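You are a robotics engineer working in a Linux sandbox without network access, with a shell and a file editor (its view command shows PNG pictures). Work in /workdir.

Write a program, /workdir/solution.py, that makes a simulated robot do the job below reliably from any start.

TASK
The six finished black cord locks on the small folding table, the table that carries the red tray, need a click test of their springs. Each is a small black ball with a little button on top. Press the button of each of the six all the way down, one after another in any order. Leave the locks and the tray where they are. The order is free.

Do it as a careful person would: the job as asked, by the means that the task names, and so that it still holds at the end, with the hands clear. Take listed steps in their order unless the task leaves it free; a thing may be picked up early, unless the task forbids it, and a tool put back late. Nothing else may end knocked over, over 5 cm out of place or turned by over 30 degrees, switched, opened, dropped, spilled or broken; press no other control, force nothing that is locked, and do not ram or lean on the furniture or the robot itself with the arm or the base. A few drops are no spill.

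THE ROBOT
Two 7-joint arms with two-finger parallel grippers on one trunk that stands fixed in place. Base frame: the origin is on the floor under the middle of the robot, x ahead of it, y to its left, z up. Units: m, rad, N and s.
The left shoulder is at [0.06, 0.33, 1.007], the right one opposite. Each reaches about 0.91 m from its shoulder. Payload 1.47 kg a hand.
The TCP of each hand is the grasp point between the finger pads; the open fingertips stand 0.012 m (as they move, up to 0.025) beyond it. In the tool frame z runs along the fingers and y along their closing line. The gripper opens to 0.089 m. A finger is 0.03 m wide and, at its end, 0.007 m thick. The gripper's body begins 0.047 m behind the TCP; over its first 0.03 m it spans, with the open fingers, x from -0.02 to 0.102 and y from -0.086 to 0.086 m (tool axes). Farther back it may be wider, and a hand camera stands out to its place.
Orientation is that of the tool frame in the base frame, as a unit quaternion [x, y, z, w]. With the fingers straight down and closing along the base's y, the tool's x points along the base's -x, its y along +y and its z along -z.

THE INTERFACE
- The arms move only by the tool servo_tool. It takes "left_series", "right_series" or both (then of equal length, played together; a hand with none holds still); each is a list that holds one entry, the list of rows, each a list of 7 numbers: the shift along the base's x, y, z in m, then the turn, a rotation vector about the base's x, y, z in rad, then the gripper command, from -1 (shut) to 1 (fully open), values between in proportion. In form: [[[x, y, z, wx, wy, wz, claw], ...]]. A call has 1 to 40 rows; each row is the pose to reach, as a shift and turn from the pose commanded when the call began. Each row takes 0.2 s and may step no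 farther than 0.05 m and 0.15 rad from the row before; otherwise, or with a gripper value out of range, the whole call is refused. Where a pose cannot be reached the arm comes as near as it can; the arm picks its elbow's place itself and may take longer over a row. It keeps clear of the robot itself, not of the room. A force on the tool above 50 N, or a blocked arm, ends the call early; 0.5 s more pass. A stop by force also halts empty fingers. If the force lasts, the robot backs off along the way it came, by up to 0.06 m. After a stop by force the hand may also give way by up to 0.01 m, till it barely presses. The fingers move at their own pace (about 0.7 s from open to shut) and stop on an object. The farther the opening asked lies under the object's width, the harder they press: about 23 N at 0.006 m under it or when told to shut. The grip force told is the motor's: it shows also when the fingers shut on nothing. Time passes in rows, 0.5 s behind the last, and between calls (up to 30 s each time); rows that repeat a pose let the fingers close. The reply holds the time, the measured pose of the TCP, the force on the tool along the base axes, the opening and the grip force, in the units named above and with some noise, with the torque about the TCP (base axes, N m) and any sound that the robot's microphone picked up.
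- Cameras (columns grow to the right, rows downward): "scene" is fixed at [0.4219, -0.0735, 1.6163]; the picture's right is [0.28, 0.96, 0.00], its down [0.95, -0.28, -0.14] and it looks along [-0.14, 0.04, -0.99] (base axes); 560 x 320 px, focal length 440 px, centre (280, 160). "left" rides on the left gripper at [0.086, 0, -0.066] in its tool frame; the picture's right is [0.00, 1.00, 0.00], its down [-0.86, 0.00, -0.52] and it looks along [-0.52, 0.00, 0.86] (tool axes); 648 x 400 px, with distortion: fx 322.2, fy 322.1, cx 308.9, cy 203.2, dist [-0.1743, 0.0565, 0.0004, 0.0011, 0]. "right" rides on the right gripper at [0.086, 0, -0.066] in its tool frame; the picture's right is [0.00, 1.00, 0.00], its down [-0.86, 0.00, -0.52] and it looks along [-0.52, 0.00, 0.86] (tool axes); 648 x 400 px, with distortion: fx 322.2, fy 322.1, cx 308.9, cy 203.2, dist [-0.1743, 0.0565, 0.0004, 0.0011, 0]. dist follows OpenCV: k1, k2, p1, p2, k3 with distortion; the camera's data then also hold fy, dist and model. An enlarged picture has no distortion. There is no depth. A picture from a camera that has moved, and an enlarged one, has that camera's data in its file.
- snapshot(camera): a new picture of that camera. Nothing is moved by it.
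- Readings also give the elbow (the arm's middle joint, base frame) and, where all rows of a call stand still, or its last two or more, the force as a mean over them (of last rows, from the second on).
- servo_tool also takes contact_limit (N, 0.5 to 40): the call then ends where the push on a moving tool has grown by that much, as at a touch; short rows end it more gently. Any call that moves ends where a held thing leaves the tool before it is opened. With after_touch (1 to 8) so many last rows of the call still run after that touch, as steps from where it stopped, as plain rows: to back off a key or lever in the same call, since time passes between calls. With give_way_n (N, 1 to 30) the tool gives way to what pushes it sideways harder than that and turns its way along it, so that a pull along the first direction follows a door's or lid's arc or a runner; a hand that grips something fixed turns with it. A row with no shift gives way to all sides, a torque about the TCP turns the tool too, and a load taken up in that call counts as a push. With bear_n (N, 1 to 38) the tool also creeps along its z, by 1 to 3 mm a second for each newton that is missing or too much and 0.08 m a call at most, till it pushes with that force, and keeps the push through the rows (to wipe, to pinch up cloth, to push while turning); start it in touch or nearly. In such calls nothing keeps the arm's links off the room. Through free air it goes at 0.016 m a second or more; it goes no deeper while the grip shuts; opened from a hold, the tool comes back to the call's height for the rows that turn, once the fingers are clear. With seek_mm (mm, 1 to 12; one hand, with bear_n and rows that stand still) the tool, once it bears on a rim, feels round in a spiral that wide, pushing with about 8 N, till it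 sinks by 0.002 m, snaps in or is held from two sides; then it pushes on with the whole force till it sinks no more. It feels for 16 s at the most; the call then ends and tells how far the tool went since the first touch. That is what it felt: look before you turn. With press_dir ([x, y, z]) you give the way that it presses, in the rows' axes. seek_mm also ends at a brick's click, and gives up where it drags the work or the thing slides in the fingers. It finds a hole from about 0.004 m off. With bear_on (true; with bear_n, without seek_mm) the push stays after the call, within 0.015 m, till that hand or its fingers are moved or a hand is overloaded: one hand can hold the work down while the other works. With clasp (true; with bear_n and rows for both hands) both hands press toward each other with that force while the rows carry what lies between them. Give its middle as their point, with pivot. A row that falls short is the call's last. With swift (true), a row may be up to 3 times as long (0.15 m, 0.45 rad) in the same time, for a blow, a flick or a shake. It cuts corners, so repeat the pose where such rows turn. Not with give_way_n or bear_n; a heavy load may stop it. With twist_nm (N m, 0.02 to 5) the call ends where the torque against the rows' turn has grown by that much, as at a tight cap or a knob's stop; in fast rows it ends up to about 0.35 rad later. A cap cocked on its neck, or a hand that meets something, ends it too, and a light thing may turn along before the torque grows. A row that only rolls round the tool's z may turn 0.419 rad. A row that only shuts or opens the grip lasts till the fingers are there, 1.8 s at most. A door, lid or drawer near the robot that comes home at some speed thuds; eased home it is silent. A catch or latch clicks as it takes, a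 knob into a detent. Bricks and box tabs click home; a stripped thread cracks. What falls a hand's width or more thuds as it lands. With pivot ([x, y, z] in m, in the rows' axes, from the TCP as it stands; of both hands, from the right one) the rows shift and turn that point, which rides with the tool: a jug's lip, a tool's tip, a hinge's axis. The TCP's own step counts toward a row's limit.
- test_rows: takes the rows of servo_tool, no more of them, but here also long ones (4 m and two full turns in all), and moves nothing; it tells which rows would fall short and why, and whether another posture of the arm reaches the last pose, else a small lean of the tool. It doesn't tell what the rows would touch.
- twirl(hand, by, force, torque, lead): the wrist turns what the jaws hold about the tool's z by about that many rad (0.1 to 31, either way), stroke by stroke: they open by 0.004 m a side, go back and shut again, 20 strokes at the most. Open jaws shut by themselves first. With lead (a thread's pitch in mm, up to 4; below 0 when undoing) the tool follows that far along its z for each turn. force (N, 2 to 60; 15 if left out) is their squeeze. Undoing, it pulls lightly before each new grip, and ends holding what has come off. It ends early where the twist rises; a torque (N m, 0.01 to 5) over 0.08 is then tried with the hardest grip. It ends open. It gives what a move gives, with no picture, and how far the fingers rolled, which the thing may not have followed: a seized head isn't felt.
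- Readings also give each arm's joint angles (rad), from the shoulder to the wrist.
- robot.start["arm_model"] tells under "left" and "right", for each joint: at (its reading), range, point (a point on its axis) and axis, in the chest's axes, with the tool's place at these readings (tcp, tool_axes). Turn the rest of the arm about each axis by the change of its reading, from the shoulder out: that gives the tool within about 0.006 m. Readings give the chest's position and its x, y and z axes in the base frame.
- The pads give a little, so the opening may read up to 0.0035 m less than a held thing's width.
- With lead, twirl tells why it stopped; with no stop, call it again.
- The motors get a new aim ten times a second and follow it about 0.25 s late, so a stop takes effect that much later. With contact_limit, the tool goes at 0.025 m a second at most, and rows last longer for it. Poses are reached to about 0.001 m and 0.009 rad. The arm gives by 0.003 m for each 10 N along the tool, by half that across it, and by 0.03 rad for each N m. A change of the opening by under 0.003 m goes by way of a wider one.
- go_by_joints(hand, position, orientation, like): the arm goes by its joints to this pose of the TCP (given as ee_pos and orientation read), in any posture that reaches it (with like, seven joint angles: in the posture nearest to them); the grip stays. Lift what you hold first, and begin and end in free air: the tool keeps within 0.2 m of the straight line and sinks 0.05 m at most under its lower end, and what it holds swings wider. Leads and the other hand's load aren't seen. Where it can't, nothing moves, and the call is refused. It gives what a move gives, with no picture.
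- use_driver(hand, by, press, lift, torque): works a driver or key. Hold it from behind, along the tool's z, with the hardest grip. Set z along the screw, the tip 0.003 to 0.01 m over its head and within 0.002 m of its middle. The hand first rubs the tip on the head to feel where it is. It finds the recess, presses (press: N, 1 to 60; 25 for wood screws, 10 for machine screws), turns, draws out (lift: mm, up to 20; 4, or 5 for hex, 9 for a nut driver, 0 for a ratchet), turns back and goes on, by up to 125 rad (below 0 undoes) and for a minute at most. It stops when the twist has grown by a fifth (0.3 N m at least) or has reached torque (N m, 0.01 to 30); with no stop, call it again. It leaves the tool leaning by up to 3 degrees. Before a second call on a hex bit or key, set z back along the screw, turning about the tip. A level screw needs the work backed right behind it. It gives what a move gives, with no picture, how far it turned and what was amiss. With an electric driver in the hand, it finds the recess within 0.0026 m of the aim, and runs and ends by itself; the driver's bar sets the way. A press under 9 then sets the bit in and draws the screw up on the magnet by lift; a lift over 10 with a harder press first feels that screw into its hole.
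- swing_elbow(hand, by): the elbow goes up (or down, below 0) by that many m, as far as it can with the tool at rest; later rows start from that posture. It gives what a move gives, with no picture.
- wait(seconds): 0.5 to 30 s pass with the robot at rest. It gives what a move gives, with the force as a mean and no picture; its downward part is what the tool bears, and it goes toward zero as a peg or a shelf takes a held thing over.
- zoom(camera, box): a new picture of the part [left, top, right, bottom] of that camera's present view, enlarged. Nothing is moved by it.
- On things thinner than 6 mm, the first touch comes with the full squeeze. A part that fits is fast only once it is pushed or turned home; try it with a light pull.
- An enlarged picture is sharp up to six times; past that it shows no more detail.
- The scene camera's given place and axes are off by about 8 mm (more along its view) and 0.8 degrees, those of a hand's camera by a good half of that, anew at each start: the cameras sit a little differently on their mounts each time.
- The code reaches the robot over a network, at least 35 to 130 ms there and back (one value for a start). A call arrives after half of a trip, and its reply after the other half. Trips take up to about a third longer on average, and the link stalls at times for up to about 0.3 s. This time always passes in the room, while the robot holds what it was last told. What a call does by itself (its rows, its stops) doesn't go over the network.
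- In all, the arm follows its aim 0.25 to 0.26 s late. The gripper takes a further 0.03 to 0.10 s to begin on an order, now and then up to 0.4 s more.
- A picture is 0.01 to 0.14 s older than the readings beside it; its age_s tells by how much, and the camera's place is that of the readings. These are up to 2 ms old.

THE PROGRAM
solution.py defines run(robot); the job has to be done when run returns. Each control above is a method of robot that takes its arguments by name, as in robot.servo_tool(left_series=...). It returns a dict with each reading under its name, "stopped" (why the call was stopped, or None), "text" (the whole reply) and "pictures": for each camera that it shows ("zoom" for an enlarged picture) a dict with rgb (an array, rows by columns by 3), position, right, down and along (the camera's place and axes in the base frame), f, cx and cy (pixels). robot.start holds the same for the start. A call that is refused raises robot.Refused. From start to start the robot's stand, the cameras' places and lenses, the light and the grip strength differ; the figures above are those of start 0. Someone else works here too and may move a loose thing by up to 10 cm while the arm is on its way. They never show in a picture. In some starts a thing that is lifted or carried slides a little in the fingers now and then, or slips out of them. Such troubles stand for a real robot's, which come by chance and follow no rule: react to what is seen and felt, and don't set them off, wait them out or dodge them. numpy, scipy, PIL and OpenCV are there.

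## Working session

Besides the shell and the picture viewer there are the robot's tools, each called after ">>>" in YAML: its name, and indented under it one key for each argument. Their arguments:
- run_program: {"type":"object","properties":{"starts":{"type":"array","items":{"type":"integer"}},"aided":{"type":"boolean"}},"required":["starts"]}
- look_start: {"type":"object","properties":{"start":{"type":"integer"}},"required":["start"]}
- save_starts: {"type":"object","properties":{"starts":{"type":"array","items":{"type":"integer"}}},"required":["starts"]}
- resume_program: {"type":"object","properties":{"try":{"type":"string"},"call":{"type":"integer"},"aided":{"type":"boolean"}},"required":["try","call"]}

Start 0 reads:
clock: 0.0
left_ee_pos: [0.5713, 0.1223, 0.8822]
left_orientation: [0.0, 1.0, 0.0, 0.0]
left_force: [0.6, 0.2, 1.0]
left_wrist_torque: [-0.03, -0.01, 0.01]
left_opening: 0.0889
left_gripper_force: 0.1
left_joint angles: [-0.098, 0.41, 0.548, 1.824, -0.253, 0.977, -2.587]
left_elbow: [0.2207, 0.3184, 1.2563]
right_ee_pos: [0.5243, -0.3862, 0.9748]
right_orientation: [0.001, 1.0, 0.0, 0.0]
right_force: [-0.3, -0.8, 0.6]
right_wrist_torque: [-0.01, 0.03, -0.03]
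right_opening: 0.089
right_gripper_force: 0.1
right_joint angles: [-1.564, 0.634, 1.714, 1.99, -0.651, 1.318, -2.766]
right_elbow: [0.1137, -0.4972, 1.2472]
chest position: [-0.0001, 0.0001, 1.0071]
chest axes: [[1.0, -0.0002, 0.0], [0.0002, 1.0, 0.0], [0.0, 0.0, 1.0]]
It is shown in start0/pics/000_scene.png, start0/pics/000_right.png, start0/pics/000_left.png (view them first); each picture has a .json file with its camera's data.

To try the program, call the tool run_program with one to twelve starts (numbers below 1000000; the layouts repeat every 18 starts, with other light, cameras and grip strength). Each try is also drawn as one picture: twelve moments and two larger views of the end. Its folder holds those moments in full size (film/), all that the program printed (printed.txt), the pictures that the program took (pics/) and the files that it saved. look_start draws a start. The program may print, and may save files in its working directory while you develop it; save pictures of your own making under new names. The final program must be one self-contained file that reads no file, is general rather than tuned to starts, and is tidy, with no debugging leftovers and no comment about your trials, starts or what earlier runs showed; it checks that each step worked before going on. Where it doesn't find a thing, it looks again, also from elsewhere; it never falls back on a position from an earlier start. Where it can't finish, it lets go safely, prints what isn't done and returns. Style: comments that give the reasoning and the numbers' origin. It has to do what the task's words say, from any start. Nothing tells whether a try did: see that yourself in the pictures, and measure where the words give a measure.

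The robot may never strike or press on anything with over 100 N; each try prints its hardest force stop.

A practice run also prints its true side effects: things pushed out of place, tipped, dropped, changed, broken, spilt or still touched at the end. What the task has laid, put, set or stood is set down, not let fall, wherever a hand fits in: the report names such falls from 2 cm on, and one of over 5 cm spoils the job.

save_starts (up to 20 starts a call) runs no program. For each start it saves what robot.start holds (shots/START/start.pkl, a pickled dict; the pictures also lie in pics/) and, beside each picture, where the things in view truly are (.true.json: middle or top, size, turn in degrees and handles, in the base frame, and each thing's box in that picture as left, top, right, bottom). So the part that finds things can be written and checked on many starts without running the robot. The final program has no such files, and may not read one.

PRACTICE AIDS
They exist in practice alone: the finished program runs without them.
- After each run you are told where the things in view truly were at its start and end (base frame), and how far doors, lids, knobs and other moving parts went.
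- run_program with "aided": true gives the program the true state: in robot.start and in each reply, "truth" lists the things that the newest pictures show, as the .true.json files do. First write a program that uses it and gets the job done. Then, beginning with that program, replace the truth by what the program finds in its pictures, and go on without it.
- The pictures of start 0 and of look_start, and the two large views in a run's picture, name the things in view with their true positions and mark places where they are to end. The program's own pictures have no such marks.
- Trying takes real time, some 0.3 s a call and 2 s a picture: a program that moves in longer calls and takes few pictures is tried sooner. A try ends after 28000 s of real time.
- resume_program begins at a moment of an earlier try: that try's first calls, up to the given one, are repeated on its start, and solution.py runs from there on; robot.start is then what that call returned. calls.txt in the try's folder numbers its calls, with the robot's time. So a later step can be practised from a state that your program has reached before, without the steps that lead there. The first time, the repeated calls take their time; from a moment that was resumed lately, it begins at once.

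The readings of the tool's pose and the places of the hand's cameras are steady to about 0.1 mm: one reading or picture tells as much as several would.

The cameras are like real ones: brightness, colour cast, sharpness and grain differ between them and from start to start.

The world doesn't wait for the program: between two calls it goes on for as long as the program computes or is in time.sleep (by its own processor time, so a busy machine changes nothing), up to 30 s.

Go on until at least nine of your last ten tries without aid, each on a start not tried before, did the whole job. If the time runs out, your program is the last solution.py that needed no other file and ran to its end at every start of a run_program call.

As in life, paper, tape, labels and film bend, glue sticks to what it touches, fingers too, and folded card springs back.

```bash
cd /workdir; ls -laR . | head -50; cat start0/pics/*.json; nproc; python3 -c "import cv2, scipy, numpy; print(cv2.__version__, scipy.__version__, numpy.__version__)"
```

```text
.:
total 16
drwxr-xr-x  4 agent agent 4096 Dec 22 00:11 .
drwxr-xr-x 22 root  root  4096 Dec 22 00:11 ..
drwxr-xr-x  2 agent agent 4096 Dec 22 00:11 pics
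drwxr-xr-x  3 agent agent 4096 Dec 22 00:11 start0

./pics:
total 8
drwxr-xr-x 2 agent agent 4096 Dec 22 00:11 .
drwxr-xr-x 4 agent agent 4096 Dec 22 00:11 ..

./start0:
total 12
drwxr-xr-x 3 agent agent 4096 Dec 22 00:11 .
drwxr-xr-x 4 agent agent 4096 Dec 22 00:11 ..
drwxr-xr-x 2 agent agent 4096 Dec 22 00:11 pics

./start0/pics:
total 1156
drwxr-xr-x 2 agent agent   4096 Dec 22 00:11 .
drwxr-xr-x 3 agent agent   4096 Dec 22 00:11 ..
-rw-r--r-- 1 agent agent    274 Jan  1  1970 000_left.json
-rw-r--r-- 1 agent agent 404802 Jan  1  1970 000_left.png
-rw-r--r-- 1 agent agent    275 Jan  1  1970 000_right.json
-rw-r--r-- 1 agent agent 417065 Jan  1  1970 000_right.png
-rw-r--r-- 1 agent agent    198 Jan  1  1970 000_scene.json
-rw-r--r-- 1 agent agent 336084 Jan  1  1970 000_scene.png
{"position": [0.4849, 0.1215, 0.949], "right": [-0.0001, 1.0, -0.0007], "down": [0.8561, 0.0005, 0.5167], "along": [0.5167, -0.0005, -0.8561], "f": 322.2, "cx": 308.9, "cy": 203.2, "fy": 322.1, "dist": [-0.1743, 0.0565, 0.0004, 0.0011, 0], "model": "radial", "age_s": 0.046}{"position": [0.4386, -0.3871, 1.0414], "right": [0.0003, 1.0, -0.0011], "down": [0.8559, 0.0003, 0.5172], "along": [0.5172, -0.0011, -0.8559], "f": 322.2, "cx": 308.9, "cy": 203.2, "fy": 322.1, "dist": [-0.1743, 0.0565, 0.0004, 0.0011, 0], "model": "radial", "age_s": 0.016}{"position": [0.4219, -0.0735, 1.6163], "right": [0.2848, 0.9586, 0.0], "down": [0.9489, -0.2819, -0.1422], "along": [-0.1363, 0.0405, -0.9898], "f": 439.6, "cx": 280.0, "cy": 160.0, "age_s": 0.062}2
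4.12.0 1.16.1 2.3.5
```

View /workdir/start0/pics/000_scene.png

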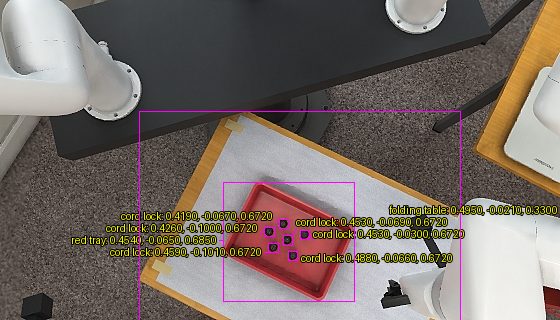

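View /workdir/start0/pics/000_left.png

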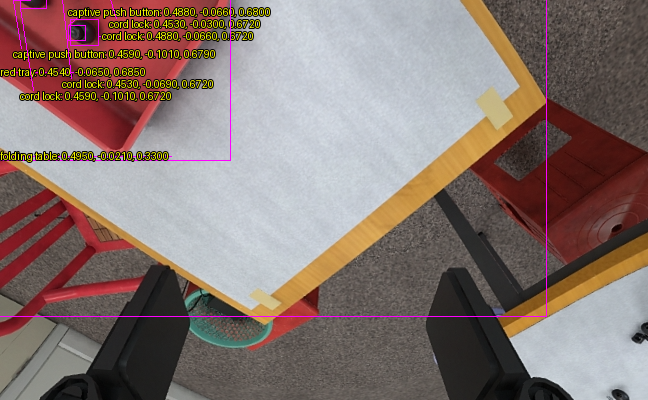

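View /workdir/start0/pics/000_right.png

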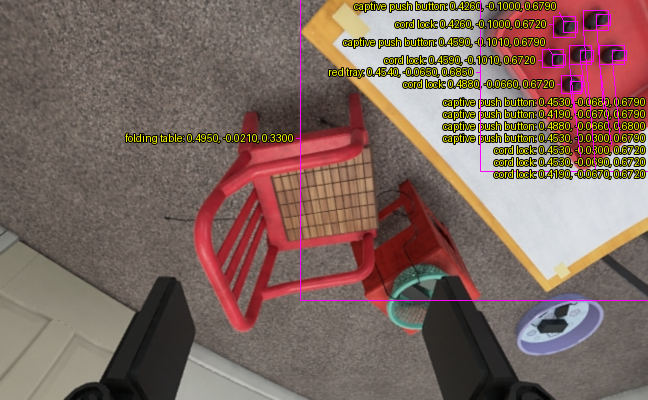

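>>> save_starts:
  starts: [0,1,2,3,4,5,6,7,8,9,10,11,12,13,14,15,16,17]

```text
shots/0: start.pkl, pics/000_scene.true.json, pics/000_right.true.json, pics/000_left.true.json
shots/1: start.pkl, pics/000_scene.true.json, pics/000_right.true.json, pics/000_left.true.json
shots/2: start.pkl, pics/000_scene.true.json, pics/000_right.true.json, pics/000_left.true.json
shots/3: start.pkl, pics/000_scene.true.json, pics/000_right.true.json, pics/000_left.true.json
shots/4: start.pkl, pics/000_scene.true.json, pics/000_right.true.json, pics/000_left.true.json
shots/5: start.pkl, pics/000_scene.true.json, pics/000_right.true.json, pics/000_left.true.json
shots/6: start.pkl, pics/000_scene.true.json, pics/000_right.true.json, pics/000_left.true.json
shots/7: start.pkl, pics/000_scene.true.json, pics/000_right.true.json, pics/000_left.true.json
shots/8: start.pkl, pics/000_scene.true.json, pics/000_right.true.json, pics/000_left.true.json
shots/9: start.pkl, pics/000_scene.true.json, pics/000_right.true.json, pics/000_left.true.json
shots/10: start.pkl, pics/000_scene.true.json, pics/000_right.true.json, pics/000_left.true.json
shots/11: start.pkl, pics/000_scene.true.json, pics/000_right.true.json, pics/000_left.true.json
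shots/12: start.pkl, pics/000_scene.true.json, pics/000_right.true.json, pics/000_left.true.json
shots/13: start.pkl, pics/000_scene.true.json, pics/000_right.true.json, pics/000_left.true.json
shots/14: start.pkl, pics/000_scene.true.json, pics/000_right.true.json, pics/000_left.true.json
shots/15: start.pkl, pics/000_scene.true.json, pics/000_right.true.json, pics/000_left.true.json
shots/16: start.pkl, pics/000_scene.true.json, pics/000_right.true.json, pics/000_left.true.json
shots/17: start.pkl, pics/000_scene.true.json, pics/000_right.true.json, pics/000_left.true.json
```

```bash
cd /workdir; ls shots/0 shots/0/pics; cat shots/0/pics/000_scene.true.json; echo; cat shots/0/pics/000_right.true.json; echo; python3 -c "
import pickle
s=pickle.load(open('shots/0/start.pkl','rb'))
for k,v in s.items():
    if k=='pictures':
        for c,p in v.items(): print(c,{a:(b if a!='rgb' else b.shape) for a,b in p.items()})
    else: print(k,v)
"
```

```text
shots/0:
pics
start.pkl

shots/0/pics:
000_left.json
000_left.png
000_left.true.json
000_right.json
000_right.png
000_right.true.json
000_scene.json
000_scene.png
000_scene.true.json
{"time_s": 0.0, "things": [{"name": "captive push button", "centre": [0.453, -0.068, 0.679], "handles": [[0.453, -0.068, 0.685]], "moves": "slides", "axis": [0.0, 0.0, -1.0], "now": -0.0, "shut_open": [0.0, 0.003]}, {"name": "captive push button", "centre": [0.426, -0.1, 0.679], "handles": [[0.426, -0.1, 0.685]], "moves": "slides", "axis": [0.0, 0.0, -1.0], "now": -0.0, "shut_open": [0.0, 0.003]}, {"name": "captive push button", "centre": [0.459, -0.101, 0.679], "handles": [[0.459, -0.101, 0.685]], "moves": "slides", "axis": [0.0, 0.0, -1.0], "now": -0.0, "shut_open": [0.0, 0.003]}, {"name": "captive push button", "centre": [0.419, -0.067, 0.679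], "handles": [[0.418, -0.067, 0.685]], "moves": "slides", "axis": [0.0, 0.0, -1.0], "now": -0.0, "shut_open": [0.0, 0.003]}, {"name": "captive push button", "centre": [0.488, -0.066, 0.68], "handles": [[0.488, -0.066, 0.685]], "moves": "slides", "axis": [0.0, 0.0, -1.0], "now": -0.0, "shut_open": [0.0, 0.003]}, {"name": "captive push button", "centre": [0.453, -0.03, 0.679], "handles": [[0.453, -0.03, 0.685]], "moves": "slides", "axis": [0.0, 0.0, -1.0], "now": -0.0, "shut_open": [0.0, 0.003]}, {"name": "cord lock", "centre": [0.453, -0.03, 0.672], "size": [0.019, 0.019, 0.016], "yaw": 162.0, "tilt": 0, "foot_top_z": [0.664, 0.68], "box": [300, 230, 309, 239]}, {"name": "cord lock", "centre": [0.488, -0.066, 0.672], "size": [0.019, 0.019, 0.016], "yaw": 178.0, "tilt": 0, "foot_top_z": [0.664, 0.68], "box": [288, 251, 297, 260]}, {"name": "red tray", "centre": [0.454, -0.065, 0.685], "size": [0.22, 0.16, 0.05], "yaw": 48.0, "tilt": 0, "foot_top_z": [0.659, 0.71], "box": [223, 182, 354, 301]}, {"name": "cord lock", "centre": [0.453, -0.069, 0.672], "size": [0.019, 0.019, 0.016], "yaw": -171.0, "tilt": 0, "foot_top_z": [0.664, 0.68], "box": [283, 235, 292, 245]}, {"name": "cord lock", "centre": [0.419, -0.067, 0.672], "size": [0.019, 0.019, 0.016], "yaw": 138.0, "tilt": 0, "foot_top_z": [0.664, 0.68], "box": [279, 219, 288, 228]}, {"name": "cord lock", "centre": [0.459, -0.101, 0.672], "size": [0.019, 0.019, 0.016], "yaw": 177.0, "tilt": 0, "foot_top_z": [0.664, 0.68], "box": [268, 243, 278, 252]}, {"name": "cord lock", "centre": [0.426, -0.1, 0.672], "size": [0.019, 0.019, 0.016], "yaw": 123.0, "tilt": 0, "foot_top_z": [0.664, 0.68], "box": [264, 227, 274, 236]}, {"name": "folding table", "centre": [0.495, -0.021, 0.33], "size": [0.64, 0.459, 0.66], "yaw": 45.0, "tilt": 0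, "foot_top_z": [-0.001, 0.661], "box": [139, 111, 460, 320]}]}
{"time_s": 0.0, "things": [{"name": "captive push button", "centre": [0.453, -0.068, 0.679], "handles": [[0.453, -0.068, 0.685]], "moves": "slides", "axis": [0.0, 0.0, -1.0], "now": -0.0, "shut_open": [0.0, 0.003], "box": [580, 50, 593, 61]}, {"name": "captive push button", "centre": [0.426, -0.1, 0.679], "handles": [[0.426, -0.1, 0.685]], "moves": "slides", "axis": [0.0, 0.0, -1.0], "now": -0.0, "shut_open": [0.0, 0.003], "box": [563, 21, 577, 32]}, {"name": "captive push button", "centre": [0.459, -0.101, 0.679], "handles": [[0.459, -0.101, 0.685]], "moves": "slides", "axis": [0.0, 0.0, -1.0], "now": -0.0, "shut_open": [0.0, 0.003], "box": [552, 54, 565, 65]}, {"name": "captive push button", "centre": [0.419, -0.067, 0.679], "handles": [[0.418, -0.067, 0.685]], "moves": "slides", "axis": [0.0, 0.0, -1.0], "now": -0.0, "shut_open": [0.0, 0.003], "box": [596, 14, 610, 25]}, {"name": "captive push button", "centre": [0.488, -0.066, 0.68], "handles": [[0.488, -0.066, 0.685]], "moves": "slides", "axis": [0.0, 0.0, -1.0], "now": -0.0, "shut_open": [0.0, 0.003], "box": [570, 81, 582, 91]}, {"name": "captive push button", "centre": [0.453, -0.03, 0.679], "handles": [[0.453, -0.03, 0.685]], "moves": "slides", "axis": [0.0, 0.0, -1.0], "now": -0.0, "shut_open": [0.0, 0.003], "box": [612, 50, 626, 60]}, {"name": "cord lock", "centre": [0.453, -0.03, 0.672], "size": [0.019, 0.019, 0.016], "yaw": 162.0, "tilt": 0, "foot_top_z": [0.664, 0.68], "box": [599, 45, 624, 64]}, {"name": "cord lock", "centre": [0.488, -0.066, 0.672], "size": [0.019, 0.019, 0.016], "yaw": 178.0, "tilt": 0, "foot_top_z": [0.664, 0.68], "box": [561, 75, 581, 93]}, {"name": "red tray", "centre": [0.454, -0.065, 0.685], "size": [0.22, 0.16, 0.05], "yaw":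 48.0, "tilt": 0, "foot_top_z": [0.659, 0.71], "box": [480, -10, 655, 171]}, {"name": "cord lock", "centre": [0.453, -0.069, 0.672], "size": [0.019, 0.019, 0.016], "yaw": -171.0, "tilt": 0, "foot_top_z": [0.664, 0.68], "box": [569, 45, 591, 64]}, {"name": "cord lock", "centre": [0.419, -0.067, 0.672], "size": [0.019, 0.019, 0.016], "yaw": 138.0, "tilt": 0, "foot_top_z": [0.664, 0.68], "box": [583, 10, 608, 30]}, {"name": "cord lock", "centre": [0.459, -0.101, 0.672], "size": [0.019, 0.019, 0.016], "yaw": 177.0, "tilt": 0, "foot_top_z": [0.664, 0.68], "box": [542, 49, 563, 67]}, {"name": "cord lock", "centre": [0.426, -0.1, 0.672], "size": [0.019, 0.019, 0.016], "yaw": 123.0, "tilt": 0, "foot_top_z": [0.664, 0.68], "box": [553, 16, 575, 37]}, {"name": "folding table", "centre": [0.495, -0.021, 0.33], "size": [0.64, 0.459, 0.66], "yaw": 45.0, "tilt": 0, "foot_top_z": [-0.001, 0.661], "box": [300, -18, 655, 300]}]}
stopped None
text clock: 0.0
left_ee_pos: [0.5713, 0.1223, 0.8822]
left_orientation: [0.0, 1.0, 0.0, 0.0]
left_force: [0.6, 0.2, 1.0]
left_wrist_torque: [-0.03, -0.01, 0.01]
left_opening: 0.0889
left_gripper_force: 0.1
left_joint angles: [-0.098, 0.41, 0.548, 1.824, -0.253, 0.977, -2.587]
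left_elbow: [0.2207, 0.3184, 1.2563]
right_ee_pos: [0.5243, -0.3862, 0.9748]
right_orientation: [0.001, 1.0, 0.0, 0.0]
right_force: [-0.3, -0.8, 0.6]
right_wrist_torque: [-0.01, 0.03, -0.03]
right_opening: 0.089
right_gripper_force: 0.1
right_joint angles: [-1.564, 0.634, 1.714, 1.99, -0.651, 1.318, -2.766]
right_elbow: [0.1137, -0.4972, 1.2472]
chest position: [-0.0001, 0.0001, 1.0071]
chest axes: [[1.0, -0.0002, 0.0], [0.0002, 1.0, 0.0], [0.0, 0.0, 1.0]]
clock 0.0
left_ee_pos [0.5713, 0.1223, 0.8822]
left_orientation [0.0, 1.0, 0.0, 0.0]
left_force [0.6, 0.2, 1.0]
left_wrist_torque [-0.03, -0.01, 0.01]
left_opening 0.0889
left_gripper_force 0.1
left_joint angles [-0.098, 0.41, 0.548, 1.824, -0.253, 0.977, -2.587]
left_elbow [0.2207, 0.3184, 1.2563]
right_ee_pos [0.5243, -0.3862, 0.9748]
right_orientation [0.001, 1.0, 0.0, 0.0]
right_force [-0.3, -0.8, 0.6]
right_wrist_torque [-0.01, 0.03, -0.03]
right_opening 0.089
right_gripper_force 0.1
right_joint angles [-1.564, 0.634, 1.714, 1.99, -0.651, 1.318, -2.766]
right_elbow [0.1137, -0.4972, 1.2472]
chest position [-0.0001, 0.0001, 1.0071]
chest axes [[1.0, -0.0002, 0.0], [0.0002, 1.0, 0.0], [0.0, 0.0, 1.0]]
scene {'position': array([ 0.4219, -0.0735,  1.6163]), 'right': array([0.2848, 0.9586, 0.    ]), 'down': array([ 0.9489, -0.2819, -0.1422]), 'along': array([-0.1363,  0.0405, -0.9898]), 'f': 439.6, 'cx': 280.0, 'cy': 160.0, 'age_s': 0.062, 'rgb': (320, 560, 3)}
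right {'position': array([ 0.4386, -0.3871,  1.0414]), 'right': array([ 3.0e-04,  1.0e+00, -1.1e-03]), 'down': array([8.559e-01, 3.000e-04, 5.172e-01]), 'along': array([ 0.5172, -0.0011, -0.8559]), 'f': 322.2, 'cx': 308.9, 'cy': 203.2, 'fy': 322.1, 'dist': array([-0.1743,  0.0565,  0.0004,  0.0011,  0.    ]), 'model': 'radial', 'age_s': 0.016, 'rgb': (400, 648, 3)}
left {'position': array([0.4849, 0.1215, 0.949 ]), 'right': array([-1.e-04,  1.e+00, -7.e-04]), 'down': array([8.561e-01, 5.000e-04, 5.167e-01]), 'along': array([ 5.167e-01, -5.000e-04, -8.561e-01]), 'f': 322.2, 'cx': 308.9, 'cy': 203.2, 'fy': 322.1, 'dist': array([-0.1743,  0.0565,  0.0004,  0.0011,  0.    ]), 'model': 'radial', 'age_s': 0.046, 'rgb': (400, 648, 3)}
arm_model {'left': {'at': [-0.09756, 0.40945, 0.54768, 1.82404, -0.25255, 0.97791, -2.58605], 'range': [[-3.05433, 3.05433], [-2.02458, 2.05949], [-3.05433, 3.05433], [-0.05236, 3.15905], [-3.05433, 3.05433], [-1.65806, 3.10669], [-3.05433, 3.05433]], 'point': [[0.06, 0.33, 0.0], [0.06, 0.33, 0.0], [0.1761, 0.3414, 0.2688], [0.2197, 0.3182, 0.251], [0.5068, 0.1626, 0.1218], [0.5068, 0.1626, 0.1218], [0.5713, 0.1225, 0.0248]], 'axis': [[0.0, 0.0, -1.0], [-0.0974, 0.9952, 0.0], [-0.3961, -0.0388, -0.9174], [0.3923, 0.8962, -0.2073], [-0.7044, 0.4376, 0.5588], [0.5277, 0.8495, 0.0], [0.0, 0.0, 1.0]], 'slides': [False, False, False, False, False, False, False], 'tcp': [0.5713, 0.1225, -0.125], 'tool_axes': [[-1.0, 0.0003, 0.0], [0.0003, 1.0, 0.0], [0.0, 0.0, -1.0]]}, 'right': {'at': [-1.56294, 0.63373, 1.71461, 1.98985, -0.65048, 1.31737, -2.76687], 'range': [[-3.05433, 3.05433], [-2.02458, 2.05949], [-3.05433, 3.05433], [-0.05236, 3.15905], [-3.05433, 3.05433], [-1.65806, 3.10669], [-3.05433, 3.05433]], 'point': [[0.06, -0.33, 0.0], [0.06, -0.33, 0.0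], [0.0614, -0.5035, 0.2361], [0.1133, -0.497, 0.2406], [0.4535, -0.414, 0.2146], [0.4535, -0.414, 0.2146], [0.5243, -0.3862, 0.1176]], 'axis': [[0.0, 0.0, 1.0], [1.0, 0.0078, 0.0], [0.0046, -0.5921, 0.8059], [-0.1497, 0.7964, 0.586], [0.9013, 0.3535, -0.2503], [-0.3652, 0.9309, -0.0003], [0.0006, -0.0001, -1.0]], 'slides': [False, False, False, False, False, False, False], 'tcp': [0.5244, -0.3862, -0.0322], 'tool_axes': [[-1.0, 0.0008, -0.0006], [0.0008, 1.0, -0.0001], [0.0006, -0.0001, -1.0]]}}
```

```bash
cd /workdir; mkdir -p my; python3 -c "
import pickle, numpy as np, cv2
from PIL import Image
ims=[]
for i in range(18):
    s=pickle.load(open(f'shots/{i}/start.pkl','rb'))
    im=s['pictures']['scene']['rgb'].copy()
    cv2.putText(im,str(i),(5,25),0,0.8,(255,255,0),2)
    ims.append(im)
for k in range(2):
    rows=[np.hstack(ims[k*9+r*3:k*9+r*3+3]) for r in range(3)]
    Image.fromarray(np.vstack(rows)).save(f'my/scenes{k}.png')
"
```

```text
(no output)
```

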